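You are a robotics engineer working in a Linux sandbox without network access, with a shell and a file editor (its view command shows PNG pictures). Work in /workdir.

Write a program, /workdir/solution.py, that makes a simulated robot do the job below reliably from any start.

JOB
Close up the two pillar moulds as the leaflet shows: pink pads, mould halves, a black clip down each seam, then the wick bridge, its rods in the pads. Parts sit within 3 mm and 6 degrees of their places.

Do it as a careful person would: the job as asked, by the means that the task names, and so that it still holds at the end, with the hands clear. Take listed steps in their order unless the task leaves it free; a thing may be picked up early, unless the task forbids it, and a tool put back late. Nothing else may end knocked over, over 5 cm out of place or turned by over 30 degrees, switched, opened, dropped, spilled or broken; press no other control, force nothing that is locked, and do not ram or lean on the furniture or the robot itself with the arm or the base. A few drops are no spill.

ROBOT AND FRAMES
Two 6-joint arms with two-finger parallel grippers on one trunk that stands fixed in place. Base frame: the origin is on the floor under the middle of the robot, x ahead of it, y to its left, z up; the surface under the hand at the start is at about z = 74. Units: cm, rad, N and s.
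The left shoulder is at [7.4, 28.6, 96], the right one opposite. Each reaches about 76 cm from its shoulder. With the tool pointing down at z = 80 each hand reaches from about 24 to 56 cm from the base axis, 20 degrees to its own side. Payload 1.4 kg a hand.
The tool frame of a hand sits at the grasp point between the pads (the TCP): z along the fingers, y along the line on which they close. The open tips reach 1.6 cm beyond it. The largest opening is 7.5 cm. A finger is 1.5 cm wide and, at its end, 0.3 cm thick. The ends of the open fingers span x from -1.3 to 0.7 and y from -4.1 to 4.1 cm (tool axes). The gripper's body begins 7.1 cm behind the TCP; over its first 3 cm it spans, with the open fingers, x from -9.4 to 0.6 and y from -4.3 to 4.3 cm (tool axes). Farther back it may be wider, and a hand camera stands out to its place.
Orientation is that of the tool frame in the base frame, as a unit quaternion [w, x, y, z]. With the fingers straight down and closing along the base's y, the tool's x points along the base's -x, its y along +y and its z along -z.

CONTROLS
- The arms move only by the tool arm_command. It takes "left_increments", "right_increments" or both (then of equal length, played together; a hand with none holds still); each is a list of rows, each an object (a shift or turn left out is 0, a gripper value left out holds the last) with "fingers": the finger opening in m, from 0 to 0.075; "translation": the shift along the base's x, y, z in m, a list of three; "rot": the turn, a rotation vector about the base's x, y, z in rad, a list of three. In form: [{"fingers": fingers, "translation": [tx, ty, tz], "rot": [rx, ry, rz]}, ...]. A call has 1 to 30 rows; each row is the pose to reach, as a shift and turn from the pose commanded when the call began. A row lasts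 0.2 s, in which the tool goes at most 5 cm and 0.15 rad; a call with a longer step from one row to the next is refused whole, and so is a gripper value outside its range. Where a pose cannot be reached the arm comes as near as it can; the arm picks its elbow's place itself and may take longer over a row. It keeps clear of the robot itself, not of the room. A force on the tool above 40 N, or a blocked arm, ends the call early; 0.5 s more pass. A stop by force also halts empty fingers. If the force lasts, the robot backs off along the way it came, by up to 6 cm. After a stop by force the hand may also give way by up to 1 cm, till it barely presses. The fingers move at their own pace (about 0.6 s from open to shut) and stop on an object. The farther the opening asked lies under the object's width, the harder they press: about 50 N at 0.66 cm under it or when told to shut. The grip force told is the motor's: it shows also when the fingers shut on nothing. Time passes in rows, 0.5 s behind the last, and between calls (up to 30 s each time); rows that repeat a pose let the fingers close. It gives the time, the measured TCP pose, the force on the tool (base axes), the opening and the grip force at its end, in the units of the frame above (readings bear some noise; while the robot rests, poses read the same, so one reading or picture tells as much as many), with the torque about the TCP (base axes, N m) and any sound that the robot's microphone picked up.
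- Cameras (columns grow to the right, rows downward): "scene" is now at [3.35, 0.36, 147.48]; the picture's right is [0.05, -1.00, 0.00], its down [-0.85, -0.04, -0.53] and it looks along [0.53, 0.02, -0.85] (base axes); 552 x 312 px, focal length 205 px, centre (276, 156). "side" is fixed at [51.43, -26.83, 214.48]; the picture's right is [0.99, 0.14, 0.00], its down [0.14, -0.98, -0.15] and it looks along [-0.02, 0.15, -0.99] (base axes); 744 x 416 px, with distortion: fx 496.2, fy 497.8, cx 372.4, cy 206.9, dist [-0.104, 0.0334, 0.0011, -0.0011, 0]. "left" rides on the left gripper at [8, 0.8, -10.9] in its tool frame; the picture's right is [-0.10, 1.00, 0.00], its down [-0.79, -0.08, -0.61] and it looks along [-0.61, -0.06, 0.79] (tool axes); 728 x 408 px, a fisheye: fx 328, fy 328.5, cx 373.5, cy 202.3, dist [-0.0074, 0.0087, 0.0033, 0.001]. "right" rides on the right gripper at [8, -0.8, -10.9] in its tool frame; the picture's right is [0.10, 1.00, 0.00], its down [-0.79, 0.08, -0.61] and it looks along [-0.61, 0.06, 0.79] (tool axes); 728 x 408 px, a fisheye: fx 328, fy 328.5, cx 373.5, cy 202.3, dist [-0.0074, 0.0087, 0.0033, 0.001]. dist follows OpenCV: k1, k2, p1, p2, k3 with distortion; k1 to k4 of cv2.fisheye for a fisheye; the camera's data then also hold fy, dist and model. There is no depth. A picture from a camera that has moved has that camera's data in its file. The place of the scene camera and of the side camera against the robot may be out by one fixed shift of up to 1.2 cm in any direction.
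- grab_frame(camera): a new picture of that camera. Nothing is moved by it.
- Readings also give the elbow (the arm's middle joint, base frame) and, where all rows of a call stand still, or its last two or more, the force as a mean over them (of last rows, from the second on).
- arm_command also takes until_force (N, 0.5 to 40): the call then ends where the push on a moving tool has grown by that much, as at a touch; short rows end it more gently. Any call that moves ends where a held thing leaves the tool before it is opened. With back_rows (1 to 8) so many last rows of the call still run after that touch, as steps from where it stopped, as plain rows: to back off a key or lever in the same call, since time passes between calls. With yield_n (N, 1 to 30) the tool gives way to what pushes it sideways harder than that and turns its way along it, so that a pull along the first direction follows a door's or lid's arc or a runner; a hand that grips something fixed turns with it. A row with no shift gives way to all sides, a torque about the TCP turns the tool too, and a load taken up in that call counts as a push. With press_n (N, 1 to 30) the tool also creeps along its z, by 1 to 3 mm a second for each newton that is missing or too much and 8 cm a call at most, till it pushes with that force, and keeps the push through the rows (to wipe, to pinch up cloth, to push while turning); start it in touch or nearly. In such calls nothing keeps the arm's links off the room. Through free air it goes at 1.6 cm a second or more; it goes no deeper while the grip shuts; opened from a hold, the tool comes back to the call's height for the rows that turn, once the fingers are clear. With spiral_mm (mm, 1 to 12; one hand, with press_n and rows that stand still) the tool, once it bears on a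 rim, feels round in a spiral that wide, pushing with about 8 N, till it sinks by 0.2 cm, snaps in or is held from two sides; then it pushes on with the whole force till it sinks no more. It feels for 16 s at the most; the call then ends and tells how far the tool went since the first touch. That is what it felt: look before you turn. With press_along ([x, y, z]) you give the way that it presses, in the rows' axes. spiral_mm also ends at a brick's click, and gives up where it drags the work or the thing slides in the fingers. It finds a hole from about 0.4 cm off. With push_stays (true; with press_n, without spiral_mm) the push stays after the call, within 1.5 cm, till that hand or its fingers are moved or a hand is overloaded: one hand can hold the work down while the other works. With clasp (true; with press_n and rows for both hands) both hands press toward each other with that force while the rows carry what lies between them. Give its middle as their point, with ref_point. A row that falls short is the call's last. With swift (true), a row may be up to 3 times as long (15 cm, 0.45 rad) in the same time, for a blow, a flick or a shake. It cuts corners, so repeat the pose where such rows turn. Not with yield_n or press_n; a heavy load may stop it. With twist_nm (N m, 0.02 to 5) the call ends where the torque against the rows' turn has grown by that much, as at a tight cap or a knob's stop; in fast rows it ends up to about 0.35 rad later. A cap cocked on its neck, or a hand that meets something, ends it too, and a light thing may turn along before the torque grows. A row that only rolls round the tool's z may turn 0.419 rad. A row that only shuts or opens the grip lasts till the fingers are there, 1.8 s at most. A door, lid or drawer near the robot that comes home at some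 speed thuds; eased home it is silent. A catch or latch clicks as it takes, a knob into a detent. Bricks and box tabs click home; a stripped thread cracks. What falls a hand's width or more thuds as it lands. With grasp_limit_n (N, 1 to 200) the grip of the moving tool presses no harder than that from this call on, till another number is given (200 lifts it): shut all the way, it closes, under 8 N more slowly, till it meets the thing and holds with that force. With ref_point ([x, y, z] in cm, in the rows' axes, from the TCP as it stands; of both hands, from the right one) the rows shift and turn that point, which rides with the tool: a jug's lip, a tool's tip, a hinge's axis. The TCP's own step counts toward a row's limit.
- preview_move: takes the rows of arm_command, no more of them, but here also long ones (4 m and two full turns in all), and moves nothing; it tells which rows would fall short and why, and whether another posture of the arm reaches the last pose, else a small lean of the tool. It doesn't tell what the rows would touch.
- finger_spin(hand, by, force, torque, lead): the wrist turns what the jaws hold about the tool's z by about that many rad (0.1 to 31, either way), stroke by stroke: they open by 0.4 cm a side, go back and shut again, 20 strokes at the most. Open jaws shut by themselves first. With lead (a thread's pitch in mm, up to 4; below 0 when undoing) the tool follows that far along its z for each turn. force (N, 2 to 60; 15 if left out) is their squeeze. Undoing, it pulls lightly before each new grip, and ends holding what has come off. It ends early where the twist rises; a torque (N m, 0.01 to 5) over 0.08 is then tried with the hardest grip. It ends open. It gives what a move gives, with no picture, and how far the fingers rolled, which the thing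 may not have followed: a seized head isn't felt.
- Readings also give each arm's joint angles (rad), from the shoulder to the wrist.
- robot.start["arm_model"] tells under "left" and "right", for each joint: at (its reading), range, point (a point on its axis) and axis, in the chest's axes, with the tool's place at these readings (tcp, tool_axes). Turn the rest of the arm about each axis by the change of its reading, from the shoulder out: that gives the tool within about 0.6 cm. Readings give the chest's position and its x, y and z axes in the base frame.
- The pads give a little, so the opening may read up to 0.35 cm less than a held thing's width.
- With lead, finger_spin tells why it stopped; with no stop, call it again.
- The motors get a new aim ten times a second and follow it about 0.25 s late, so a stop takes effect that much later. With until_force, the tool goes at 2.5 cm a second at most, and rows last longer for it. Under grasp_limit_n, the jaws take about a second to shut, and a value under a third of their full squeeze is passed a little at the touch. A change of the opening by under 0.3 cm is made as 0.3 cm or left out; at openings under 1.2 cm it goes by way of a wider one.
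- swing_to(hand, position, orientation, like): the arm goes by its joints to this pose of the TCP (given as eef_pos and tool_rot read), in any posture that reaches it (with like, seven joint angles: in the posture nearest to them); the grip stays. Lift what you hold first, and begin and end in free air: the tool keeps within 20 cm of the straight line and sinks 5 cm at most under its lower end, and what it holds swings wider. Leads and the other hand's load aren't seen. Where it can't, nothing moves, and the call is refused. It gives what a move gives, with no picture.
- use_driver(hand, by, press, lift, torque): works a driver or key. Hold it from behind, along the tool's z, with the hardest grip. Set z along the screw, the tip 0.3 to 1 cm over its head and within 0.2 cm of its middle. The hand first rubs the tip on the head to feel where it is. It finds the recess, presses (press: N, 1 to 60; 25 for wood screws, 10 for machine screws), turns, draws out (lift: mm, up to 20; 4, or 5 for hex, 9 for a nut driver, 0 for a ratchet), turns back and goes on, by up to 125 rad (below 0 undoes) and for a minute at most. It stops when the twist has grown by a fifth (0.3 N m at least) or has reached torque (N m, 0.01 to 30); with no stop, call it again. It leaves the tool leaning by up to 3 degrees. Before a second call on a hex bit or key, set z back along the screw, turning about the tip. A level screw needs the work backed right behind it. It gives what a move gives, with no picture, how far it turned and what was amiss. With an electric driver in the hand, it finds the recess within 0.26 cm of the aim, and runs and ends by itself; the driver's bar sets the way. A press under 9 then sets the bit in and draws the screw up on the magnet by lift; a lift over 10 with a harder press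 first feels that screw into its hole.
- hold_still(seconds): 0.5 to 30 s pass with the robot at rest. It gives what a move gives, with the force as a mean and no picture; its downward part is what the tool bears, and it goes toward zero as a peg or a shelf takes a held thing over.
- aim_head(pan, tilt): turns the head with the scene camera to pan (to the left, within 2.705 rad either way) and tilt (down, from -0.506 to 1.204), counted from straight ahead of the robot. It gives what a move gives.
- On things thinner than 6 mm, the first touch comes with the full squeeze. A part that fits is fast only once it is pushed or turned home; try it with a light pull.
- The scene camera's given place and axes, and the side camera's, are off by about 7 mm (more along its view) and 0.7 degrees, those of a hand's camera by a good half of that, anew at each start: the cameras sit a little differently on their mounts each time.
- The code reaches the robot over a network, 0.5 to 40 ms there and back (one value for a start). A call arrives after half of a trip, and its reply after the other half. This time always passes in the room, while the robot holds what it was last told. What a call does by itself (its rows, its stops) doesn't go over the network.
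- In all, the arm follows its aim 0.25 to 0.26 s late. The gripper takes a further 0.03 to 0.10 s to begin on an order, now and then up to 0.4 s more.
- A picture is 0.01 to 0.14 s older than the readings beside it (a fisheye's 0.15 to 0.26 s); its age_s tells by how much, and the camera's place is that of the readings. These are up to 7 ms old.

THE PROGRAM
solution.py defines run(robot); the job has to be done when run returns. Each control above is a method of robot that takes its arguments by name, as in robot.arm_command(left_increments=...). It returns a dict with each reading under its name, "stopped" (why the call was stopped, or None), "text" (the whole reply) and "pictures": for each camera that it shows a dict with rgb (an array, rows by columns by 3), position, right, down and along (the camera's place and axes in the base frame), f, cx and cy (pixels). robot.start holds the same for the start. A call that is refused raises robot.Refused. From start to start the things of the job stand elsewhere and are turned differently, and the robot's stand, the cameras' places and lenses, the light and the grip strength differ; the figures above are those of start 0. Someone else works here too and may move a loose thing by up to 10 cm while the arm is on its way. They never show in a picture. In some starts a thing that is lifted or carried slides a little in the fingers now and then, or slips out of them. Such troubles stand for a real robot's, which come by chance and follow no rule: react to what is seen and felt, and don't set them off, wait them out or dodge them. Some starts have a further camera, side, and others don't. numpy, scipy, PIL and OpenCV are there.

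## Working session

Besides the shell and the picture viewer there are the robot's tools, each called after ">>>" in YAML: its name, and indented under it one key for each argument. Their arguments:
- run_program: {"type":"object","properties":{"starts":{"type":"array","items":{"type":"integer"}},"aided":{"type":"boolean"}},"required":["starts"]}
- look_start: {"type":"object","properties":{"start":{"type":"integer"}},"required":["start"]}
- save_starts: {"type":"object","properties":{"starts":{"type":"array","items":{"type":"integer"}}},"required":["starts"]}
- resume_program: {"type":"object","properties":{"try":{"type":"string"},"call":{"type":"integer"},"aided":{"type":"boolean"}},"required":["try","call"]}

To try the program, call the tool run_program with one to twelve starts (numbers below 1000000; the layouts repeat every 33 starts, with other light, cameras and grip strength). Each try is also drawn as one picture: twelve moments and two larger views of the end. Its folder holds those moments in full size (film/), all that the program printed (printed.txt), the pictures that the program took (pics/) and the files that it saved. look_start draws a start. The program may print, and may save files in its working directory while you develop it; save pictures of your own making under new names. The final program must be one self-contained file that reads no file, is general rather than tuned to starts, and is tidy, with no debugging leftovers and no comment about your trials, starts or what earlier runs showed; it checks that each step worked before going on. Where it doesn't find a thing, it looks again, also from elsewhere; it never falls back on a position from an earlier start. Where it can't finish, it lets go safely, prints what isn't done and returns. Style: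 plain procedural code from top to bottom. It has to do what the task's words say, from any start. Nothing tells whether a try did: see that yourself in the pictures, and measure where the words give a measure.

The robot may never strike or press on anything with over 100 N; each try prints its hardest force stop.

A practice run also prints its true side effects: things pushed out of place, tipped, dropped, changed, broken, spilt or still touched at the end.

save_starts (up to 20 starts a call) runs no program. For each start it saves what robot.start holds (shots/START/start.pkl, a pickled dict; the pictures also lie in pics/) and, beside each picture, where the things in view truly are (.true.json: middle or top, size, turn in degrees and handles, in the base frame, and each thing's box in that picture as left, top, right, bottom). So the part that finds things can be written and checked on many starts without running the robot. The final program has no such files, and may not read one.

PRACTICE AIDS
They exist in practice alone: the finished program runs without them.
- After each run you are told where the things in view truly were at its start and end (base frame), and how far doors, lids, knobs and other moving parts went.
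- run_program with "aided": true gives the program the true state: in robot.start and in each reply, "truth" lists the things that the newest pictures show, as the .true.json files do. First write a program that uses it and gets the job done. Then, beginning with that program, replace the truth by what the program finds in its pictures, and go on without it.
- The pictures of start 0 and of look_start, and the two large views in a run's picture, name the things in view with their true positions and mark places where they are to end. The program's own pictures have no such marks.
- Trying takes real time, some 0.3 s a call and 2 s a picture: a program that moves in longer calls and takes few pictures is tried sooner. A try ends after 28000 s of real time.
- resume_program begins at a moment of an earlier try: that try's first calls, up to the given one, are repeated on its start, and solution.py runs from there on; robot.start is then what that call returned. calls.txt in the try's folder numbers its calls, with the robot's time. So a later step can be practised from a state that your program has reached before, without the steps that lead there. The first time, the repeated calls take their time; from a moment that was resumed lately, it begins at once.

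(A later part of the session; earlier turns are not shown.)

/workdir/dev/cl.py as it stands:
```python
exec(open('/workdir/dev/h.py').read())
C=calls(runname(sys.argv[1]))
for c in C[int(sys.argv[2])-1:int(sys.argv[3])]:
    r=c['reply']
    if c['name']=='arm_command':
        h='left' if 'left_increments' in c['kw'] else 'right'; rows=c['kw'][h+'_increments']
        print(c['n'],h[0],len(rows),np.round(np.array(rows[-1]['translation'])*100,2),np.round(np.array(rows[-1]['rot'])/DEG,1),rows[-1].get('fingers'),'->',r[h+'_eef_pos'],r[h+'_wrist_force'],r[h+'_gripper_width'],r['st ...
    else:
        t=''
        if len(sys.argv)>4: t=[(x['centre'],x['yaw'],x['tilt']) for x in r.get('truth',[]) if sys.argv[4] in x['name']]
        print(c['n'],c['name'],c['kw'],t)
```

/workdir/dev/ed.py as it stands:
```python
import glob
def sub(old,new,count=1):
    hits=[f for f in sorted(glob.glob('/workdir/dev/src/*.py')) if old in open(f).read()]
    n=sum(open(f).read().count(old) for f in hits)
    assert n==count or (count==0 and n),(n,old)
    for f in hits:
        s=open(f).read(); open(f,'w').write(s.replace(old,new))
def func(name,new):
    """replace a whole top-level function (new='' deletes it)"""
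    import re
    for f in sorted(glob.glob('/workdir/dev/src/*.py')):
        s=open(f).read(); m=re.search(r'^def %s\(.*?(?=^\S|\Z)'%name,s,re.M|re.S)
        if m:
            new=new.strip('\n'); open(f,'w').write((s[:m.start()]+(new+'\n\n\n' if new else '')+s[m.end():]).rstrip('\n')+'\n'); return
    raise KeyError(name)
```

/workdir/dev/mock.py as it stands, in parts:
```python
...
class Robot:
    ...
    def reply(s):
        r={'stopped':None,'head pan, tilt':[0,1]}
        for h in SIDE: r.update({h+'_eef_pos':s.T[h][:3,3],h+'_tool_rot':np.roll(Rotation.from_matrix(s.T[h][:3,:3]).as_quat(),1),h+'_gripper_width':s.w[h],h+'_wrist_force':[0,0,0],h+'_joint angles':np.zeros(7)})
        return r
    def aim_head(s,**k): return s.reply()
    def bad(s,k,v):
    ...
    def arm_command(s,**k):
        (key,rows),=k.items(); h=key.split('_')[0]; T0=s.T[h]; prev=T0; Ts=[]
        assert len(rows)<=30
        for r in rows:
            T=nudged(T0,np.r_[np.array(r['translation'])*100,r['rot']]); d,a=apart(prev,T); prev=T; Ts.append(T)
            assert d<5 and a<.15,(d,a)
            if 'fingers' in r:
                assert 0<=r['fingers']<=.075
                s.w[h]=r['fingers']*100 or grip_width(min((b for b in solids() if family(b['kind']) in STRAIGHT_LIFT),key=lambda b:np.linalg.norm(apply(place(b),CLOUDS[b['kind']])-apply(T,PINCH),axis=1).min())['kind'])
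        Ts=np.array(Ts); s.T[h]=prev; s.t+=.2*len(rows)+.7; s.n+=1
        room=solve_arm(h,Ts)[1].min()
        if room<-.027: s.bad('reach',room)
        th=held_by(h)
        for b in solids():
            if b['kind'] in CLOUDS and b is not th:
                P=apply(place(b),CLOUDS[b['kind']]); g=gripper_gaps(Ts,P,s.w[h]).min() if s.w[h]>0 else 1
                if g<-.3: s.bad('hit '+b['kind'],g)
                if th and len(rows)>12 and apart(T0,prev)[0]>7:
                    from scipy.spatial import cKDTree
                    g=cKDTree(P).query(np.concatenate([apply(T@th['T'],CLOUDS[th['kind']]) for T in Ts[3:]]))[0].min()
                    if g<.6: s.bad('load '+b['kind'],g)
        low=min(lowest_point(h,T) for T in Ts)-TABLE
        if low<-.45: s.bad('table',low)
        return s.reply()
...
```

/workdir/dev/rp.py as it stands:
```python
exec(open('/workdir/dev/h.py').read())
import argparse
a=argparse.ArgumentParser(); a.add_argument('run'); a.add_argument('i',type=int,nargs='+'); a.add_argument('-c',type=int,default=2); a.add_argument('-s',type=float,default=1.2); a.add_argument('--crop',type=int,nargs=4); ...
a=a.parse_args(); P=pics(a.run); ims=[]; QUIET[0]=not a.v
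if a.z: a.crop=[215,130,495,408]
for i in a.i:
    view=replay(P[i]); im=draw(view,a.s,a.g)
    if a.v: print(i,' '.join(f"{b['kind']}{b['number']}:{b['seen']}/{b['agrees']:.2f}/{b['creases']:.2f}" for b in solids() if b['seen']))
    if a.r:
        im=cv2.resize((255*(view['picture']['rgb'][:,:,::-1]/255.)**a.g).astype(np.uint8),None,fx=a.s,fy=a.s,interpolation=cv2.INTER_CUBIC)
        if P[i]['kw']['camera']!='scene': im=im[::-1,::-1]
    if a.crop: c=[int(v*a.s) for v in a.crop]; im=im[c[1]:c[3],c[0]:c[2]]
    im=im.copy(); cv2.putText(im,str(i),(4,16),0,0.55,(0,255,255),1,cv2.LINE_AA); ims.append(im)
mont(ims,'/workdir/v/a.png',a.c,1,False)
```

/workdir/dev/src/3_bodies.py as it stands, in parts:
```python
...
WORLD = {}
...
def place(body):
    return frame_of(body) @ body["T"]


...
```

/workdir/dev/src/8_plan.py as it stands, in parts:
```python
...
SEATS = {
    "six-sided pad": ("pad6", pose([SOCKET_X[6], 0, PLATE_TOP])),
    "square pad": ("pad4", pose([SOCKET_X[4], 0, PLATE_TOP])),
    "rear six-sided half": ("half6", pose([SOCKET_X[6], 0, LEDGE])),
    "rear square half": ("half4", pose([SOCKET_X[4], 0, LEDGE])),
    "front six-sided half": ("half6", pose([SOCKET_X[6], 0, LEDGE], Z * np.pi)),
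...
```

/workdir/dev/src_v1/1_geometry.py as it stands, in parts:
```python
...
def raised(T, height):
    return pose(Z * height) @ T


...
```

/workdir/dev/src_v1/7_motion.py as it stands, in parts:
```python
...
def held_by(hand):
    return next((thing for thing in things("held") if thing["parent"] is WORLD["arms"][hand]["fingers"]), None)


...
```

```bash
cd /workdir && export OMP_NUM_THREADS=1 && python - <<'EOF'
s=open('dev/mock.py').read()
s=s.replace("""h+'_eef_pos':s.T[h][:3,3],""","""h+'_eef_pos':s.stop(h,s.T[h])[:3,3],""")
s=s.replace("""    def aim_head(""","""    def stop(s,h,T):
        th=held_by(h) if WORLD.get('robot') is s else None
        if not th: return T
        P=T@th['T']; floor=74.
        if th['kind']=='bridge': floor=74.6
        for k,seat in SEATS.values():
            q=place(WORLD['base'])@seat
            if k==th['kind'] and np.linalg.norm(q[:2,3]-P[:2,3])<1: floor=q[2,3]
        return raised(T,max(0,floor-P[2,3])) if P[2,2]>.9 else T
    def aim_head(""")
s=s.replace("Ts.append(T)","Ts.append(s.stop(h,T))")
open('dev/mock.py','w').write(s)
EOF
cat > dev/mall.sh <<'EOF'
cd /workdir; export OMP_NUM_THREADS=1
python dev/mock.py $(seq 0 16) > /tmp/m0.txt 2>&1 &
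python dev/mock.py $(seq 17 32) > /tmp/m1.txt 2>&1; wait; cat /tmp/m0.txt /tmp/m1.txt | sed 's/no grip reaches it/NG/g' | cut -c1-330
EOF
bash dev/mall.sh
```

```text
0 p6R16 p4R0 h6L8 h4R8 h6L52> h6L12 h4R8 cpR0> cpR4 cpR4 cpR12 cpR24> cpR4 beL4 Both mou  427s cpu10
1 p6R56(10)> p6R24 p4R0 h6R64*> h6R24 h4R4 h6R36 h4R28> h4R8 cpR4> cpR20 cpR12 cpR40 cpR0> cpR4 beL-28*(inf) !!NG beL-28*(inf) !!NG beL-28*(inf) !!NG beL-28*(inf) !!NG beL-28*(inf) Not done {'hit half6@1': -0.79} 434s cpu14
2 p6L0 p4R16 h6L8 h4R-16 h6L20 h4R12> h4R16 cpR4 cpR12 cpR0> cpR4 cpR32 beL4 Both mou  412s cpu9
3 p6R16 p4R0 h6L0> h6R8 h4R24> h4R4 h6L0> h6R8 h4R44> h4R8 cpR4 cpR4 cpR4 cpR8 beL48 Both mou  476s cpu9
4 p6L0 p4L24 h6L24> h6L8 h4R24> h4L24 h6L16 h4R0> h4L28 cpR44 cpR60(8)> cpL-16 cpR24 cpL-28(inf) !!NG cpL-28(inf) !!NG cpL-28(inf) !!NG cpL-28(inf) !!NG cpL-28(inf) !!NG Not done  417s cpu10
5 p6L0 p4L0 h6L8 h4R16 h6L12 h4R16 cpR0> cpR4 cpR0> cpR8 cpR-8> cpR4 cpR28 beL4 Both mou  452s cpu9
6 p6L0 p4R40 h6L28 h4R-12> h4L4 h6L8 h4R0> h4L16 cpL24 cpR0> cpL12 cpR20 cpR0> cpL32 beL8 Both mou  486s cpu10
7 p6L48(6) p4L-28(inf) !!NG p4L-28(inf) !!NG p4L-28(inf) !!NG p4L-28(inf) !!NG p4L-28(inf) !!NG Not done  41s cpu2
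8 p6L20 p4R0 h6L24 h4R64(8)> h4L4 h6L48> h6L24 h4R16 cpR36 cpR28 cpR0> cpL40 cpR8 beL8 Both mou  445s cpu7
9 p6L0 p4L0 h6L8 h4L4 h6L8 h4R8 cpR16 cpR0> cpR8 cpR36 cpR-8 beL4 Both mou  366s cpu7
10 p6L-4 p4L20 h6L8 h4R0> h4L24 h6L8 h4R28 cpL0> cpL16 cpR28> cpL24 cpR0> cpL4 cpR0> cpL40 beL8 Both mou  517s cpu12
11 p6L0 p4R0 h6L8 h4R4 h6L8 h4R8 cpR0> cpR4 cpR4 cpR-28> cpL8 cpR4 beL4 Both mou {'hit robot stand@10': -0.41} 434s cpu7
12 p6L0 p4L0 h6L32 h4L36 h6L28 h4R0> h4L8 cpL28 cpR0> cpL4 cpR4 cpR4> cpL4 beL4 Both mou  460s cpu9
13 p6L0 p4R12 h6L12 h4R0> h4R16 h6L16 h4R32> h4R16 cpR0> cpR4 cpR8 cpR0> cpR4 cpR0> cpR28 beL-4 Both mou  515s cpu13
14 p6L0 p4R4 h6L16 h4R12 h6L8 h4R16 cpL24> cpL4 cpR8 cpR4 cpR28 beL4 Both mou  418s cpu6
15 p6L0 p4L0 h6L20 h4R4 h6L8 h4R16 cpR4 cpR24 cpR8 cpR4 beL4 Both mou  351s cpu4
16 p6L0 p4L8 h6L24 h4L4 h6L8 h4R0> h4L8 cpL24> cpL4 cpR8> cpL4 cpR20> cpL4 cpR0> cpL12 beL20 Both mou  505s cpu11
17 p6L0 p4R36 h6L40> h6L8 h4R0> h4R20 h6L12 h4R20 cpR8 cpR16 cpR4 cpR32 beL12 Both mou  409s cpu9
18 p6L0 p4L32 h6R40 h4R20 h6L16 h4R20 cpR0> cpL4 cpR0> cpL20 cpR0> cpL4 cpR20 beL0 Both mou  471s cpu11
19 p6L0 p4R16 h6L20 h4R24 h6L8 h4R20 cpR44 cpR32> cpR40 cpR0> cpL-12 cpR0> cpR20 beL36 Both mou  464s cpu9
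20 p6R0 p4R12 h6R20 h4R4 h6L12 h4R4 cpR4 cpR4 cpR12 cpR4 beL16 Both mou  359s cpu6
21 p6L0 p4R0 h6L8 h4R16 h6R52> h6L8 h4R8 cpR40 cpR-12 cpR8> cpL4 cpR-4 beL8 Both mou  430s cpu9
22 p6L0 p4L0 h6L0 h4R4 h6L8 h4R12 cpR0 cpR8 cpR4 cpR28 beL4 Both mou  377s cpu5
23 p6L0 p4R0 h6L0 h4R4 h6R20> h6R24 h4R8 cpR32 cpL4 cpR0> cpL4 cpR4 beL4 Both mou  439s cpu9
24 p6L36 p4R16 h6L8 h4R24 h6L32> h6L8 h4R16 cpL32 cpR0> cpL4 cpL32 cpR0> cpL20 beL4 Both mou  457s cpu12
25 p6L16 p4R40 h6L24 h4L56> h4L28 h6L4 h4R24> h4L24 cpL-28(inf) !!NG cpL-28(inf) !!NG cpL-28(inf) !!NG cpL-28(inf) !!NG cpL-28(inf) !!NG Not done  266s cpu5
26 p6L0 p4R28 h6L8 h4R4 h6L24 h4R8 cpR4> cpR8 cpR4 cpR0> cpL0 cpR4 beL4 Both mou  451s cpu6
27 p6L20 p4L8 h6L24 h4R12 h6L32 h4R0> h4R12 cpR36 cpR28 cpR0(8)> cpL44(6) cpR8 beL-4 Both mou  404s cpu7
28 p6L0 p4R4 h6L8 h4L32> h4L8 h6L8 h4R16 cpL32 cpR4 cpR32 cpR4 beL4 Both mou  401s cpu8
29 p6L0 p4R20 h6R8 h4L-8 h6L8 h4R24 cpR8 cpR16 cpR4 cpR32> cpL8 beL4 Both mou  384s cpu9
30 p6L16 p4L0 h6R20 h4R12 h6L16 h4R8 cpL12 cpR4 cpR-4 cpR0> cpR12 beL8 Both mou  400s cpu7
31 p6L4 p4R32 h6L8 h4R32> h4R32 h6L24 h4R-20> h4L32 cpR16 cpR0> cpR24 cpR0> cpR4 cpR44 beL16 Both mou  481s cpu10
32 p6L20 p4L40(5) h6L28 h4R32> h4L4 h6L44 h4R0> h4L12 cpR0> cpL32 cpR0> cpL-8 cpR-24 cpR0> cpL4 beL16 Both mou  523s cpu12
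```

>>> run_program:
  starts: [0,2,3,5,8,9,11,12,19,27,31,32]
  aided: true

```text
start 0: the program ran to its end; ended at 559 s after 374 calls; force stops 0; side effects: none; picture: runs/010_start0/film.png
truly, at the start (base frame, cm): pillar mould base middle [34.8, -3.9, 75.2], turned -94.0 degrees; six-sided floor pad middle [50.8, -1.4, 75.2], turned -18.0 degrees; six-sided mould half middle [51.0, 13.5, 78.5], turned -123.0 degrees; six-sided mould half middle [70.0, 23.0, 78.5], turned -162.0 degrees; square floor pad middle [48.0, -43.8, 75.2], turned -21.0 degrees; square mould half middle [50.9, -11.7, 78.5], turned -39.0 degrees; square mould half middle [51.3, -21.0, 78.5], turned 156.0 degrees; seam clip middle [35.2, -27.4, 76.2], turned 19.0 degrees; seam clip middle [37.1, -31.6, 76.2], turned 72.0 degrees; seam clip middle [53.5, -27.4, 76.2], turned 117.0 degrees; seam clip middle [62.4, -33.7, 76.2], turned 99.0 degrees; wick bridge middle [47.2, 30.7, 79.7], turned -20.0 degrees; rod block middle [47.1, 30.6, 76.0], turned -20.0 degrees
truly, at the end (base frame, cm): pillar mould base middle [34.8, -3.9, 75.2], turned -94.0 degrees; six-sided floor pad middle [35.3, 2.9, 76.2], turned 25.0 degrees; six-sided mould half middle [36.5, 2.8, 80.1], turned -95.0 degrees; six-sided mould half middle [34.0, 3.0, 80.1], turned 85.0 degrees; square floor pad middle [34.4, -10.8, 76.2], turned -4.0 degrees; square mould half middle [36.0, -10.9, 80.1], turned -94.0 degrees; square mould half middle [32.7, -10.6, 80.1], turned 86.0 degrees; seam clip middle [34.9, -1.9, 82.8], turned -95.0 degrees; seam clip middle [34.7, -6.0, 82.8], turned 86.0 degrees; seam clip middle [35.7, 7.6, 82.8], turned 85.0 degrees; seam clip middle [34.1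, -15.6, 82.8], turned -94.0 degrees; wick bridge middle [34.8, -4.1, 81.2], turned -94.0 degrees; rod block middle [47.1, 30.6, 76.0], turned -20.0 degrees
Both moulds are closed up.

start 2: the program ran to its end; ended at 654 s after 423 calls; force stops 0; side effects: none; picture: runs/010_start2/film.png
truly, at the start (base frame, cm): pillar mould base middle [40.4, -0.3, 75.2], turned 22.0 degrees; six-sided floor pad middle [34.2, 18.9, 75.2], turned 99.0 degrees; six-sided mould half middle [49.3, 18.8, 78.5], turned -23.0 degrees; six-sided mould half middle [59.8, 22.3, 78.5], turned -60.0 degrees; square floor pad middle [41.1, -29.1, 75.2], turned -9.0 degrees; square mould half middle [52.1, -16.5, 78.5], turned 5.0 degrees; square mould half middle [40.6, -16.6, 78.5], turned 168.0 degrees; seam clip middle [34.5, -23.3, 76.2], turned 40.0 degrees; seam clip middle [53.3, -28.1, 76.2], turned 85.0 degrees; seam clip middle [48.8, -23.3, 76.2], turned 178.0 degrees; seam clip middle [27.8, -23.4, 76.2], turned -34.0 degrees; wick bridge middle [43.1, 36.3, 79.7], turned 0.0 degrees; rod block middle [43.1, 36.1, 76.0], turned 0.0 degrees
truly, at the end (base frame, cm): pillar mould base middle [40.4, -0.3, 75.2], turned 22.0 degrees; six-sided floor pad middle [34.0, -2.8, 76.2], turned 142.0 degrees; six-sided mould half middle [33.6, -1.7, 80.1], turned 22.0 degrees; six-sided mould half middle [34.5, -4.0, 80.1], turned -158.0 degrees; square floor pad middle [46.7, 2.2, 76.2], turned 112.0 degrees; square mould half middle [47.3, 0.7, 80.1], turned -158.0 degrees; square mould half middle [46.1, 3.8, 80.1], turned 22.0 degrees; seam clip middle [38.5, -1.1, 82.8], turned 22.0 degrees; seam clip middle [51.2, 4.0, 82.8], turned 23.0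 degrees; seam clip middle [42.3, 0.5, 82.8], turned -158.0 degrees; seam clip middle [29.6, -4.6, 82.8], turned -158.0 degrees; wick bridge middle [40.4, -0.4, 81.2], turned 22.0 degrees; rod block middle [43.0, 36.1, 76.0], turned 0.0 degrees
Setback: something has been moved
Setback: the six-sided mould's inner clip doesn't sit right
Setback: the six-sided mould's inner clip doesn't sit right
Both moulds are closed up.

start 3: the program ran to its end; ended at 599 s after 403 calls; force stops 0; side effects: none; picture: runs/010_start3/film.png
truly, at the start (base frame, cm): pillar mould base middle [46.4, -20.1, 75.2], turned 88.0 degrees; six-sided floor pad middle [38.9, 11.4, 75.2], turned -44.0 degrees; six-sided mould half middle [46.8, 11.4, 78.5], turned -92.0 degrees; six-sided mould half middle [50.6, 31.8, 78.5], turned -163.0 degrees; square floor pad middle [28.7, -24.1, 75.2], turned -49.0 degrees; square mould half middle [63.7, -53.9, 78.5], turned 105.0 degrees; square mould half middle [61.8, -41.0, 78.5], turned -154.0 degrees; seam clip middle [36.7, -12.9, 76.2], turned 108.0 degrees; seam clip middle [47.8, -39.5, 76.2], turned 143.0 degrees; seam clip middle [37.3, -42.0, 76.2], turned 75.0 degrees; seam clip middle [38.8, -49.7, 76.2], turned -104.0 degrees; wick bridge middle [46.3, 24.5, 79.7], turned 0.0 degrees; rod block middle [46.3, 24.4, 76.0], turned 0.0 degrees
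truly, at the end (base frame, cm): pillar mould base middle [46.4, -20.1, 75.2], turned 88.0 degrees; six-sided floor pad middle [46.2, -26.9, 76.2], turned -32.0 degrees; six-sided mould half middle [44.9, -26.9, 80.1], turned 88.0 degrees; six-sided mould half middle [47.4, -27.0, 80.1], turned -92.0 degrees; square floor pad middle [46.7, -13.4, 76.2], turned -92.0 degrees; square mould half middle [48.3, -13.4, 80.1], turned -92.0 degrees; square mould half middle [45.0, -13.3, 80.1], turned 88.0 degrees; seam clip middle [46.3, -22.2, 82.8], turned 89.0 degrees; seam clip middle [46.5, -18.2, 82.8], turned -93.0 degrees; seam clip middle [45.9, -31.8, 82.8], turned -93.0 degrees; seam clip middle [46.8, -8.6, 82.8], turned 88.0 degrees; wick bridge middle [46.7, -20.2, 81.3], turned -92.0 degrees; rod block middle [46.3, 24.4, 76.0], turned 0.0 degrees
Both moulds are closed up.

start 5: the program ran to its end; ended at 548 s after 361 calls; force stops 0; side effects: none; picture: runs/010_start5/film.png
truly, at the start (base frame, cm): pillar mould base middle [37.3, 1.4, 75.2], turned 72.0 degrees; six-sided floor pad middle [23.0, 7.7, 75.2], turned -34.0 degrees; six-sided mould half middle [38.3, 23.3, 78.5], turned -115.0 degrees; six-sided mould half middle [53.8, 20.0, 78.5], turned -41.0 degrees; square floor pad middle [22.5, -7.1, 75.2], turned 124.0 degrees; square mould half middle [50.3, -39.8, 78.5], turned -102.0 degrees; square mould half middle [53.7, -10.0, 78.5], turned -55.0 degrees; seam clip middle [50.5, -28.6, 76.2], turned 55.0 degrees; seam clip middle [22.0, -28.4, 76.2], turned -45.0 degrees; seam clip middle [53.2, -23.5, 76.2], turned -140.0 degrees; seam clip middle [37.2, -45.7, 76.2], turned 3.0 degrees; wick bridge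 middle [42.6, 36.8, 79.7], turned 0.0 degrees; rod block middle [42.6, 36.7, 76.0], turned 0.0 degrees; leaflet middle [71.0, -2.6, 87.3], turned -91.0 degrees
truly, at the end (base frame, cm): pillar mould base middle [37.3, 1.4, 75.2], turned 72.0 degrees; six-sided floor pad middle [35.2, -5.1, 76.2], turned 72.0 degrees; six-sided mould half middle [34.0, -4.7, 80.1], turned 72.0 degrees; six-sided mould half middle [36.3, -5.5, 80.1], turned -108.0 degrees; square floor pad middle [39.4, 7.9, 76.2], turned 161.0 degrees; square mould half middle [40.9, 7.4, 80.1], turned -109.0 degrees; square mould half middle [37.9, 8.4, 80.1], turned 71.0 degrees; seam clip middle [37.9, 3.4, 82.8], turned -109.0 degrees; seam clip middle [33.8, -9.7, 82.8], turned -108.0 degrees; seam clip middle [36.7, -0.6, 82.8], turned 72.0 degrees; seam clip middle [41.0, 12.4, 82.8], turned 71.0 degrees; wick bridge middle [37.3, 1.4, 81.2], turned -108.0 degrees; rod block middle [42.6, 36.7, 76.0], turned 0.0 degrees
Both moulds are closed up.

start 8: the program ran to its end; ended at 588 s after 393 calls; force stops 0; side effects: none; picture: runs/010_start8/film.png
truly, at the start (base frame, cm): pillar mould base middle [48.6, 6.1, 75.2], turned -172.0 degrees; six-sided floor pad middle [53.7, 27.7, 75.2], turned 179.0 degrees; six-sided mould half middle [71.4, 16.6, 78.5], turned -67.0 degrees; six-sided mould half middle [48.0, 20.3, 78.5], turned 161.0 degrees; square floor pad middle [42.5, -11.4, 75.2], turned 179.0 degrees; square mould half middle [56.4, -20.6, 78.5], turned 3.0 degrees; square mould half middle [68.1, -1.6, 78.5], turned 108.0 degrees; seam clip middle [47.3, -5.5, 76.2], turned -100.0 degrees; seam clip middle [60.4, -9.9, 76.2], turned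 23.0 degrees; seam clip middle [42.7, -19.5, 76.2], turned -151.0 degrees; seam clip middle [56.1, -35.3, 76.2], turned -78.0 degrees; wick bridge middle [54.6, 48.8, 79.7], turned 7.0 degrees; rod block middle [54.6, 48.7, 76.0], turned 7.0 degrees
truly, at the end (base frame, cm): pillar mould base middle [48.6, 6.1, 75.2], turned -172.0 degrees; six-sided floor pad middle [55.3, 7.0, 76.2], turned -172.0 degrees; six-sided mould half middle [55.1, 8.2, 80.1], turned 8.0 degrees; six-sided mould half middle [55.5, 5.7, 80.1], turned -172.0 degrees; square floor pad middle [41.8, 5.1, 76.2], turned -172.0 degrees; square mould half middle [41.6, 6.7, 80.1], turned 8.0 degrees; square mould half middle [42.1, 3.5, 80.1], turned -172.0 degrees; seam clip middle [50.6, 6.3, 82.8], turned -172.0 degrees; seam clip middle [46.7, 5.7, 82.8], turned 8.0 degrees; seam clip middle [60.0, 7.6, 82.8], turned 8.0 degrees; seam clip middle [37.1, 4.4, 82.8], turned -172.0 degrees; wick bridge middle [48.5, 6.0, 81.2], turned 8.0 degrees; rod block middle [54.5, 48.6, 76.0], turned 7.0 degrees
Setback: row 6 steps farther than a row can; nothing moved
Both moulds are closed up.

start 9: the program ran to its end; ended at 635 s after 396 calls; force stops 0; side effects: none; picture: runs/010_start9/film.png
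truly, at the start (base frame, cm): pillar mould base middle [37.7, 5.9, 75.2], turned -83.0 degrees; six-sided floor pad middle [52.4, 39.3, 75.2], turned 32.0 degrees; six-sided mould half middle [34.7, 54.6, 78.5], turned -55.0 degrees; six-sided mould half middle [36.3, 27.0, 78.5], turned -24.0 degrees; square floor pad middle [24.8, -12.8, 75.2], turned -98.0 degrees; square mould half middle [52.4, 18.6, 78.5], turned -147.0 degrees; square mould half middle [25.3, -30.2, 78.5], turned 99.0 degrees; seam clip middle [34.2, -42.0, 76.2], turned -2.0 degrees; seam clip middle [49.8, -5.3, 76.2], turned -52.0 degrees; seam clip middle [45.7, -31.8, 76.2], turned -69.0 degrees; seam clip middle [38.6, -14.5, 76.2], turned -129.0 degrees; wick bridge middle [29.7, 40.2, 79.7], turned 12.0 degrees; rod block middle [29.7, 40.1, 76.0], turned 12.0 degrees
truly, at the end (base frame, cm): pillar mould base middle [37.7, 5.9, 75.2], turned -83.0 degrees; six-sided floor pad middle [36.9, 12.6, 76.2], turned 97.0 degrees; six-sided mould half middle [35.6, 12.4, 80.1], turned 98.0 degrees; six-sided mould half middle [38.1, 12.8, 80.1], turned -82.0 degrees; square floor pad middle [38.6, -0.9, 76.2], turned -83.0 degrees; square mould half middle [40.2, -0.7, 80.1], turned -83.0 degrees; square mould half middle [36.9, -1.1, 80.1], turned 98.0 degrees; seam clip middle [39.2, -5.6, 82.8], turned -82.0 degrees; seam clip middle [37.5, 7.8, 82.8], turned -82.0 degrees; seam clip middle [36.2, 17.3, 82.8], turned 98.0 degrees; seam clip middle [37.9, 3.8, 82.8], turned 98.0 degrees; wick bridge middle [37.6, 5.9, 81.2], turned -83.0 degrees; leaflet middle [74.4, 11.4, 87.3], turned -88.0 degrees; rod block middle [29.7, 40.1, 76.0], turned 12.0 degrees
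Setback: something has been moved
Setback: stopped in row 15 (left hand): the held thing left the tool; the commanded pose is now the measured one
Setback: the part slipped out of the fingers
Setback: row 1 steps farther than a row can; nothing moved
Both moulds are closed up.

start 11: the program ran to its end; ended at 494 s after 312 calls; force stops 0; side effects: none; picture: runs/010_start11/film.png
truly, at the start (base frame, cm): pillar mould base middle [37.3, -3.3, 75.2], turned -82.0 degrees; six-sided floor pad middle [24.2, 19.4, 75.2], turned 22.0 degrees; six-sided mould half middle [21.2, 0.4, 78.5], turned 35.0 degrees; six-sided mould half middle [37.1, 19.5, 78.5], turned -167.0 degrees; square floor pad middle [44.0, -23.6, 75.2], turned 139.0 degrees; square mould half middle [23.9, -22.7, 78.5], turned 70.0 degrees; square mould half middle [46.8, -43.6, 78.5], turned -163.0 degrees; seam clip middle [18.0, -29.0, 76.2], turned -83.0 degrees; seam clip middle [26.8, -34.3, 76.2], turned 156.0 degrees; seam clip middle [32.5, -24.2, 76.2], turned -35.0 degrees; seam clip middle [52.9, -29.1, 76.2], turned -69.0 degrees; wick bridge middle [43.5, 38.0, 79.7], turned -32.0 degrees; leaflet middle [64.9, 2.1, 87.3], turned -84.0 degrees; yellow square pillar middle [69.0, -34.0, 77.6], turned -39.0 degrees; rod block middle [43.4, 37.9, 76.0], turned -32.0 degrees
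truly, at the end (base frame, cm): pillar mould base middle [37.3, -3.3, 75.2], turned -82.0 degrees; six-sided floor pad middle [36.4, 3.4, 76.2], turned -22.0 degrees; six-sided mould half middle [35.1, 3.2, 80.1], turned 98.0 degrees; six-sided mould half middle [37.6, 3.6, 80.1], turned -82.0 degrees; square floor pad middle [38.2, -10.1, 76.2], turned -172.0 degrees; square mould half middle [39.8, -9.9, 80.1], turned -82.0 degrees; square mould half middle [36.6, -10.4, 80.1], turned 98.0 degrees; seam clip middle [35.6, 8.2, 82.8], turned 98.0 degrees; seam clip middle [39.0, -14.9, 82.8], turned -82.0 degrees; seam clip middle [37.1, -1.4, 82.8], turned -81.0 degrees; seam clip middle [37.6, -5.4, 82.8], turned 98.0 degrees; wick bridge middle [37.3, -3.3, 81.2], turned -82.0 degrees; rod block middle [43.4, 37.9, 76.0], turned -32.0 degrees
Setback: something has been moved
Both moulds are closed up.

start 12: the program ran to its end; ended at 631 s after 382 calls; force stops 0; side effects: pm hex0 on the floor; pm hex1 on the floor; pm clip0 on the floor; picture: runs/010_start12/film.png
truly, at the start (base frame, cm): pillar mould base middle [36.6, 9.7, 75.2], turned 47.0 degrees; six-sided floor pad middle [42.7, 32.0, 75.2], turned 159.0 degrees; six-sided mould half middle [61.8, 25.1, 78.5], turned 42.0 degrees; six-sided mould half middle [57.1, 10.9, 78.5], turned -70.0 degrees; square floor pad middle [29.2, -13.0, 75.2], turned 71.0 degrees; square mould half middle [49.1, -10.6, 78.5], turned 85.0 degrees; square mould half middle [52.1, -19.7, 78.5], turned 11.0 degrees; seam clip middle [44.6, -29.0, 76.2], turned 112.0 degrees; seam clip middle [39.4, -27.0, 76.2], turned -46.0 degrees; seam clip middle [53.8, -37.8, 76.2], turned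 -68.0 degrees; seam clip middle [52.8, -0.4, 76.2], turned -171.0 degrees; wick bridge middle [41.1, 46.4, 79.7], turned 9.0 degrees; rod block middle [41.2, 46.3, 76.0], turned 9.0 degrees
truly, at the end (base frame, cm): pillar mould base middle [36.6, 9.7, 75.2], turned 47.0 degrees; six-sided floor pad middle [31.9, 4.8, 76.2], turned 47.0 degrees; six-sided mould half middle [8.4, -42.6, 1.2], turned 14.0 degrees; six-sided mould half middle [3.2, -33.9, 1.2], turned 116.0 degrees; square floor pad middle [41.2, 14.6, 76.2], turned 137.0 degrees; square mould half middle [40.1, 15.7, 80.1], turned 47.0 degrees; square mould half middle [42.4, 13.5, 80.1], turned -133.0 degrees; seam clip middle [55.2, 2.0, 1.0], turned 115.0 degrees; seam clip middle [38.0, 11.1, 82.8], turned -134.0 degrees; seam clip middle [53.8, -37.8, 76.2], turned -68.0 degrees; seam clip middle [10.9, -12.4, 5.5], turned 126.0 degrees; wick bridge middle [41.1, 46.4, 79.7], turned 9.0 degrees; rod block middle [41.2, 46.3, 76.0], turned 9.0 degrees; leaflet middle [79.5, 13.1, 87.3], turned -89.0 degrees
Setback: the six-sided mould's outer clip doesn't sit right
Setback: the fingers missed the part
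Setback: the fingers missed the part
Setback: the fingers missed the part
Setback: the fingers missed the part
Not done: six-sided mould's outer clip, square mould's outer clip, wick bridge

start 19: the program ran to its end; ended at 669 s after 428 calls; force stops 0; side effects: none; picture: runs/010_start19/film.png
truly, at the start (base frame, cm): pillar mould base middle [52.0, 5.1, 75.2], turned -98.0 degrees; six-sided floor pad middle [38.0, 20.4, 75.2], turned -10.0 degrees; six-sided mould half middle [42.8, 32.4, 78.5], turned 87.0 degrees; six-sided mould half middle [52.9, 27.0, 78.5], turned 142.0 degrees; square floor pad middle [34.4, 3.9, 75.2], turned -121.0 degrees; square mould half middle [52.9, -37.7, 78.5], turned 123.0 degrees; square mould half middle [45.1, -14.2, 78.5], turned -173.0 degrees; seam clip middle [53.0, -20.3, 76.2], turned 127.0 degrees; seam clip middle [43.3, -24.8, 76.2], turned 140.0 degrees; seam clip middle [38.2, -24.2, 76.2], turned -18.0 degrees; seam clip middle [64.3, -19.6, 76.2], turned -159.0 degrees; wick bridge middle [54.3, 44.5, 79.7], turned 2.0 degrees; rod block middle [54.3, 44.4, 76.0], turned 2.0 degrees
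truly, at the end (base frame, cm): pillar mould base middle [52.0, 5.1, 75.2], turned -98.0 degrees; six-sided mould half middle [51.8, 12.0, 80.1], turned 82.0 degrees; six-sided mould half middle [54.3, 11.7, 80.1], turned -98.0 degrees; square floor pad middle [51.0, -1.6, 76.2], turned 172.0 degrees; square mould half middle [49.4, -1.4, 80.1], turned 82.0 degrees; square mould half middle [52.7, -1.8, 80.1], turned -98.0 degrees; seam clip middle [52.3, 7.0, 82.8], turned -98.0 degrees; seam clip middle [53.7, 16.7, 82.8], turned 82.0 degrees; seam clip middle [50.4, -6.3, 82.8], turned -99.0 degrees; seam clip middle [51.7, 3.2, 82.8], turned 82.0 degrees; wick bridge middle [52.0, 5.0, 81.2], turned -98.0 degrees; rod block middle [54.3, 44.4, 76.0], turned 2.0 degrees
Both moulds are closed up.

start 27: the program ran to its end; ended at 500 s after 324 calls; force stops 1, the hardest at 40 N; side effects: none; picture: runs/010_start27/film.png
truly, at the start (base frame, cm): pillar mould base middle [51.4, 4.5, 75.2], turned -144.0 degrees; six-sided floor pad middle [39.1, 48.8, 75.2], turned 26.0 degrees; six-sided mould half middle [52.2, 20.4, 78.5], turned 178.0 degrees; six-sided mould half middle [62.7, 30.4, 78.5], turned -39.0 degrees; square floor pad middle [31.5, -4.1, 75.2], turned 47.0 degrees; square mould half middle [51.0, -43.3, 78.5], turned 144.0 degrees; square mould half middle [32.8, -15.9, 78.5], turned -94.0 degrees; seam clip middle [37.9, -33.0, 76.2], turned -145.0 degrees; seam clip middle [47.8, -18.1, 76.2], turned -105.0 degrees; seam clip middle [31.8, -27.4, 76.2], turned -135.0 degrees; seam clip middle [57.6, -25.7, 76.2], turned 53.0 degrees; wick bridge middle [38.3, 31.6, 79.7], turned -24.0 degrees; rod block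 middle [38.2, 31.5, 76.0], turned -24.0 degrees
truly, at the end (base frame, cm): pillar mould base middle [51.4, 4.5, 75.2], turned -144.0 degrees; six-sided floor pad middle [56.9, 8.5, 76.2], turned -84.0 degrees; six-sided mould half middle [57.6, 7.5, 80.1], turned -143.0 degrees; six-sided mould half middle [56.1, 9.5, 80.1], turned 37.0 degrees; square floor pad middle [45.8, 0.5, 76.2], turned -54.0 degrees; square mould half middle [44.8, 1.8, 80.1], turned 36.0 degrees; square mould half middle [46.8, -0.9, 80.1], turned -144.0 degrees; seam clip middle [37.9, -33.0, 76.2], turned -145.0 degrees; seam clip middle [53.1, 5.5, 82.8], turned -133.0 degrees; seam clip middle [31.8, -27.4, 76.2], turned -135.0 degrees; seam clip middle [50.0, 7.1, 77.2], turned 41.0 degrees; wick bridge middle [38.3, 31.6, 79.7], turned -24.0 degrees; rod block middle [38.2, 31.5, 76.0], turned -24.0 degrees; leaflet middle [80.3, 6.2, 87.3], turned -89.0 degrees; yellow square pillar middle [79.0, -29.0, 77.6], turned -39.0 degrees
Setback: something has been moved
Setback: stopped in row 6 (right hand): the force on the tool passed its limit at 40 N (the readings are from after the stop); the commanded pose is now the measured one
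Setback: something has been moved
Setback: no grip reaches it
Setback: no grip reaches it
Not done: square mould's inner clip, six-sided mould's outer clip, square mould's outer clip, wick bridge

start 31: the program ran to its end; ended at 806 s after 511 calls; force stops 0; side effects: none; picture: runs/010_start31/film.png
truly, at the start (base frame, cm): pillar mould base middle [48.7, -0.9, 75.2], turned 16.0 degrees; six-sided floor pad middle [37.1, 13.7, 75.2], turned 82.0 degrees; six-sided mould half middle [48.0, 17.5, 78.5], turned 83.0 degrees; six-sided mould half middle [61.2, 17.3, 78.5], turned -69.0 degrees; square floor pad middle [59.1, -34.9, 75.2], turned -175.0 degrees; square mould half middle [49.1, -41.3, 78.5], turned 11.0 degrees; square mould half middle [59.4, -19.0, 78.5], turned 102.0 degrees; seam clip middle [39.5, -22.9, 76.2], turned 18.0 degrees; seam clip middle [36.6, -55.7, 76.2], turned -3.0 degrees; seam clip middle [46.3, -13.2, 76.2], turned 36.0 degrees; seam clip middle [48.5, -53.4, 76.2], turned -8.0 degrees; wick bridge middle [52.3, 29.5, 79.7], turned -19.0 degrees; rod block middle [52.2, 29.4, 76.0], turned -19.0 degrees
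truly, at the end (base frame, cm): pillar mould base middle [48.7, -0.9, 75.2], turned 16.0 degrees; six-sided floor pad middle [42.2, -2.8, 76.2], turned 76.0 degrees; six-sided mould half middle [41.8, -1.5, 80.1], turned 17.0 degrees; six-sided mould half middle [42.5, -4.0, 80.1], turned -163.0 degrees; square floor pad middle [55.3, 1.1, 76.2], turned -74.0 degrees; square mould half middle [55.7, -0.5, 80.1], turned -164.0 degrees; square mould half middle [54.8, 2.6, 80.1], turned 16.0 degrees; seam clip middle [59.9, 2.3, 82.8], turned 16.0 degrees; seam clip middle [37.6, -4.1, 82.8], turned -164.0 degrees; seam clip middle [46.8, -1.4, 82.8], turned 17.0 degrees; seam clip middle [50.7, -0.3, 82.8], turned -164.0 degrees; wick bridge middle [48.8, -0.9, 81.2], turned 17.0 degrees; rod block middle [52.2, 29.4, 76.0], turned -19.0 degrees
Setback: something has been moved
Both moulds are closed up.

start 32: the program ran to its end; ended at 752 s after 459 calls; force stops 0; side effects: none; picture: runs/010_start32/film.png
truly, at the start (base frame, cm): pillar mould base middle [52.2, 7.6, 75.2], turned 94.0 degrees; six-sided floor pad middle [33.6, 6.4, 75.2], turned -77.0 degrees; six-sided mould half middle [34.5, 27.2, 78.5], turned 51.0 degrees; six-sided mould half middle [50.0, 30.8, 78.5], turned 72.0 degrees; square floor pad middle [66.1, 5.2, 75.2], turned 14.0 degrees; square mould half middle [54.0, -30.6, 78.5], turned -30.0 degrees; square mould half middle [61.0, -13.0, 78.5], turned 159.0 degrees; seam clip middle [52.8, -20.7, 76.2], turned -82.0 degrees; seam clip middle [41.6, -18.1, 76.2], turned -44.0 degrees; seam clip middle [34.5, -21.8, 76.2], turned 2.0 degrees; seam clip middle [32.9, -13.1, 76.2], turned 141.0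 degrees; wick bridge middle [51.5, 40.8, 79.7], turned -2.0 degrees; rod block middle [51.4, 40.6, 76.0], turned -2.0 degrees
truly, at the end (base frame, cm): pillar mould base middle [51.9, 7.5, 75.2], turned 92.0 degrees; six-sided floor pad middle [52.2, 0.7, 76.2], turned -147.0 degrees; six-sided mould half middle [53.5, 0.7, 80.1], turned -87.0 degrees; six-sided mould half middle [51.0, 0.6, 80.1], turned 93.0 degrees; square floor pad middle [51.7, 14.3, 76.2], turned 3.0 degrees; square mould half middle [53.3, 14.4, 80.1], turned -87.0 degrees; square mould half middle [50.0, 14.2, 80.1], turned 93.0 degrees; seam clip middle [51.9, 5.4, 82.8], turned 93.0 degrees; seam clip middle [51.4, 19.1, 82.8], turned 93.0 degrees; seam clip middle [52.4, -4.2, 82.8], turned -88.0 degrees; seam clip middle [51.9, 9.4, 82.8], turned -87.0 degrees; wick bridge middle [52.0, 7.5, 81.2], turned -87.0 degrees; rod block middle [51.4, 40.6, 76.0], turned -2.0 degrees
Setback: something has been moved
Setback: row 11 steps farther than a row can; nothing moved
Both moulds are closed up.
```

View /workdir/runs/010_start0/film.png

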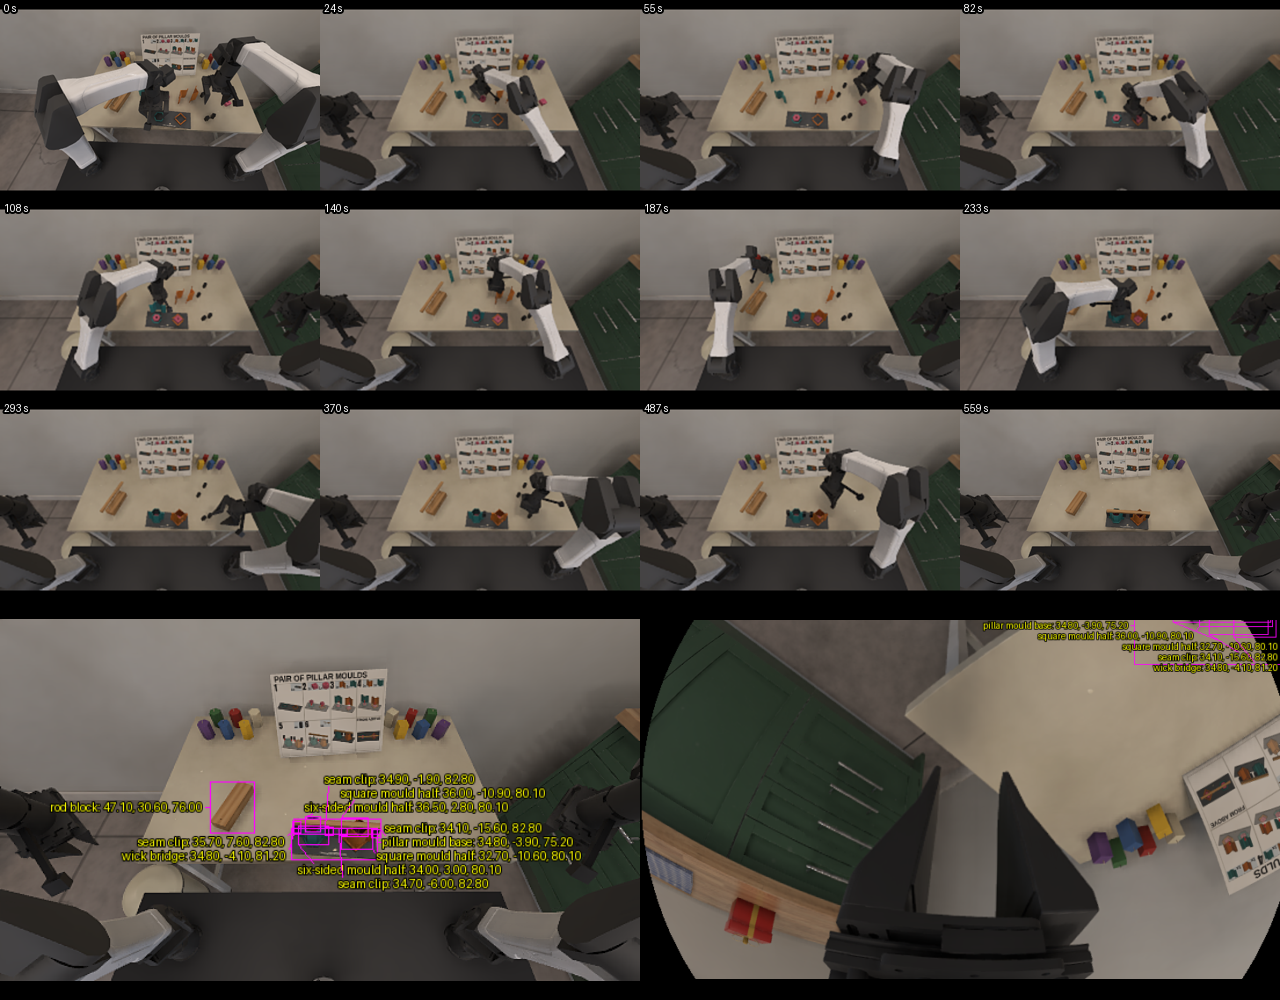

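```bash
cd /workdir; cp -r dev/src dev/src_v2; grep -v "stripe\|0.  0.  2.3\|0. 0. 0.\]" runs/010_start12/trace.txt | cut -c1-150 | grep -A200 "JOB six-sided mould's inner" | head -60
```

```text
[185 p73 t291] JOB six-sided mould's inner clip
[185 p73 t291] plan clip 19 left tilt 24 extra 0 cost 1.71 direct 1.71 pick 0.0 seat 1.03 None
[194 p77 t302] closed 1.85
[201 p80 t313]   miss [-0.  -0.   4.5] [ 0.4 -1.2 -0.1] [ 0.3  1.1 -0.8]
[203 p81 t316]   miss [-0.  -0.   4.5] [-1.7  1.6 -3.7] [ 1.5 -0.2 -0.2]
[205 p82 t318]   miss [-0.  -0.   4.5] [-0.2 -2.4  1.1] [-2.   0.3  0.3]
[207 p83 t321]   miss [-0.  -0.   4.5] [ 1.9 -0.4  3. ] [ 0.6 -1.1  0.4]
[209 p84 t323]   miss [-0.  -0.   4.5] [-0.1  1.3  0.5] [ 0.3  0.5 -0.1]
[211 p85 t326]   miss [-0.  -0.   4.5] [-1.4  0.7 -2.7] [ 1.3 -0.1 -1.2]
[213 p86 t330] pressed 0 [-26.   -0.9 -24.4] [-2.1  5.7 -0.6] [ 1.9  2.9 12.2]
[216 p87 t337] pressed 0.4 [-28.4  -2.1 -22.9] [-1.3  5.  -0. ] [ 1.7  6.1 24.9]
[219 p88 t342]   miss [-0.  -0.   4.5] [1.  2.9 7.7] [ 2.6  0.4 -1. ]
[221 p89 t345]   miss [-0.  -0.   4.5] [ 4.4  3.  -2.2] [-0.9 -1.9  0.9]
[223 p90 t347]   miss [-0.  -0.   4.5] [ 1.5 -0.1  4.1] [ 0.2  1.2 -0.8]
[225 p91 t350]   miss [-0.  -0.   4.5] [-0.9  0.5 -2.1] [0.5 0.1 0.3]
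[227 p92 t352]   miss [-0.  -0.   4.5] [ 0.9 -0.2 -0.1] [ 0.9 -2.6  0.8]
[229 p93 t355]   miss [-0.  -0.   4.5] [ 0.4 -0.1  1.1] [ 0.5  0.4 -0.3]
[231 p94 t359] pressed 0 [-1.3  1.3  0.4] [-1.9  2.3  1.7] [ 1.3 -0.2  1.5]
[235 p95 t363] seated clip [-1.8 -1.2 -1.6  0.1 -0.5 -0.1] 56 0.86
[235 p95 t363] JOB square mould's inner clip
[235 p95 t363] plan clip 17 right tilt 0 extra 0 cost 2.55 direct inf pick 0.0 seat 0.93 [ 32. -14.]
[244 p98 t382] closed 1.85
[250 p101 t392]   miss [0.  0.  0.6] [0.7 0.  2.2] [ 1.2  0.  -0.1]
[255 p102 t398] JOB square mould's inner clip
[255 p102 t398] plan clip 17 left tilt 4 extra 0 cost 0.96 direct 0.96 pick 0.0 seat 0.96 None
[264 p105 t416] closed 1.85
[271 p108 t428]   miss [-0.   0.   4.5] [-2.8 -2.5 -2.3] [-0.3 -0.3 -1.1]
[273 p109 t431]   miss [-0.   0.   4.5] [ 0.1 -0.5  1.6] [-0.  -0.2 -0.5]
[275 p110 t434]   miss [-0.   0.   4.5] [ 0.6 -0.3 -0.6] [ 0.1 -0.4  0.1]
[277 p111 t438] pressed 0 [ 0.5  1.1 -0.5] [0.2 0.2 0.3] [ 0.1 -0.2  2.9]
[281 p112 t443] seated clip [-0.7 -0.1  0.7 -0.1 -1.1 -0.9] 35 0.97
[281 p112 t443] JOB six-sided mould's outer clip
[281 p112 t443] plan clip 20 right tilt 4 extra 0 cost 0.85 direct 0.85 pick 0.0 seat 0.85 None
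[289 p115 t456] closed 1.85
[295 p118 t466]   miss [-0.   0.   4.5] [ 2.4  0.3 -3.8] [ 4.1 -2.7 -0.7]
[297 p119 t468]   miss [-0.   0.   4.5] [0.5 0.5 4.1] [ 0.4 -0.3  0.6]
[299 p120 t470]   miss [-0.   0.   4.5] [-0.5 -1.1  2.8] [-3.9  2.7  0.5]
[301 p121 t473]   miss [-0.   0.   4.5] [-0.3  0.8 -6.5] [ 3.5 -2.5 -0.8]
[303 p122 t476]   miss [-0.   0.   4.5] [0.6 0.4 2.6] [-0.1 -0.2 -0.3]
[305 p123 t478]   miss [-0.   0.   4.5] [-1.6 -2.3  0.9] [-3.8  2.8  0.5]
[307 p124 t482] pressed 0 [ 34.7  41.2 -18.4] [ 11.4 -10.2  -0.2] [-1.3 -1.1  6.1]
[310 p125 t490] pressed 0.4 [40.1 54.6 -1.9] [ 9.5 -7.5 -0.6] [-7.  -9.2 15.3]
[313 p125 t497] REPLY None heard: thud, thud, thud, thud
[314 p126 t497] nearby clip 20 seated 29 0.0 11 0.0 [2.09 0.35]
[314 p126 t497] seated clip [-67.3  -8.3   1.9  -1.1  12.    0.7] 29 0.0
[314 p126 t497] SETBACK the six-sided mould's outer clip doesn't sit right
[317 p127 t502] nearby clip 20 loose 26 0.0 26 0.0 [0. 0.]
[317 p127 t502] forget clip 20
[317 p127 t502] search unread clip 0.29 [35.2 69.4 74. ]
[319 p128 t504] search unread clip 0.53 [38.4 17.8 74. ]
[319 p128 t504] JOB six-sided mould's outer clip
[322 p129 t511] plan unread clip 20 left tilt -20 extra 0 cost 3.15 direct inf pick 0.48 seat 0.9 [32. 25.]
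[333 p133 t533] closed 0.0
[334 p133 t534] SETBACK the fingers missed the part
[337 p134 t540] JOB six-sided mould's outer clip
[340 p135 t546] plan unread clip 20 left tilt -16 extra 0 cost 3.07 direct inf pick 0.41 seat 0.9 [32. 25.]
[349 p138 t566] closed 0.0
[350 p138 t568] SETBACK the fingers missed the part
[353 p139 t572] JOB six-sided mould's outer clip
[356 p140 t579] plan unread clip 20 left tilt -16 extra 0 cost 3.06 direct inf pick 0.39 seat 0.9 [32. 25.]
```

```bash
cd /workdir && export OMP_NUM_THREADS=1 && python dev/cl.py 010:12 208 216; python dev/cl.py 010:12 302 310; python dev/rp.py 010:12 85 86 87 123 124 125 --crop 165 60 545 408 -s 1.3 -c 3
```

```text
208 l 8 [ 0.1  -0.09  0.31] [ 0.6 -1.1  0.4] None -> [35.26, 6.79, 89.93] [1.1, -0.4, 0.5] 1.85 None
209 grab_frame {'camera': 'left'} 
210 l 8 [0.03 0.11 0.05] [ 0.3  0.5 -0.1] None -> [35.4, 6.89, 90.24] [0.5, -0.3, 0.4] 1.85 None
211 grab_frame {'camera': 'left'} 
212 l 17 [-0.15 -0.04 -5.22] [ 1.3 -0.1 -1.2] None -> [37.29, 6.82, 87.75] [1.9, 2.9, 12.2] 1.85 None
213 grab_frame {'camera': 'left'} 
214 l 22 [-1.94 -0.24 -2.83] [-2.1  5.7 -0.6] None -> [37.54, 6.94, 87.39] [1.3, 6.3, 24.5] 1.85 None
215 l 8 [-0.19  0.33  0.  ] [0. 0. 0.] None -> [37.42, 7.02, 87.36] [1.7, 6.1, 24.9] 1.85 None
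216 grab_frame {'camera': 'left'} 
302 r 8 [-0.22 -0.19 -0.64] [ 3.5 -2.5 -0.8] None -> [28.75, 1.16, 89.52] [0.8, 2.1, 0.7] 1.83 None
303 grab_frame {'camera': 'right'} 
304 r 8 [0.05 0.05 0.26] [-0.1 -0.2 -0.3] None -> [28.81, 1.28, 90.0] [-0.3, 0.8, 0.5] 1.83 None
305 grab_frame {'camera': 'right'} 
306 r 16 [ 0.09  0.08 -4.87] [-3.8  2.8  0.5] None -> [26.17, -1.85, 86.79] [-1.3, -1.1, 6.1] 1.83 None
307 grab_frame {'camera': 'right'} 
308 r 22 [ 2.49  3.58 -2.08] [ 11.4 -10.2  -0.2] None -> [25.39, -2.94, 85.14] [-3.0, -4.9, 15.9] 1.83 None
309 r 11 [ 0.2  -0.34  0.  ] [0. 0. 0.] None -> [25.48, -3.1, 85.08] [-7.0, -9.2, 15.3] 1.83 None
310 grab_frame {'camera': 'right'} 
```

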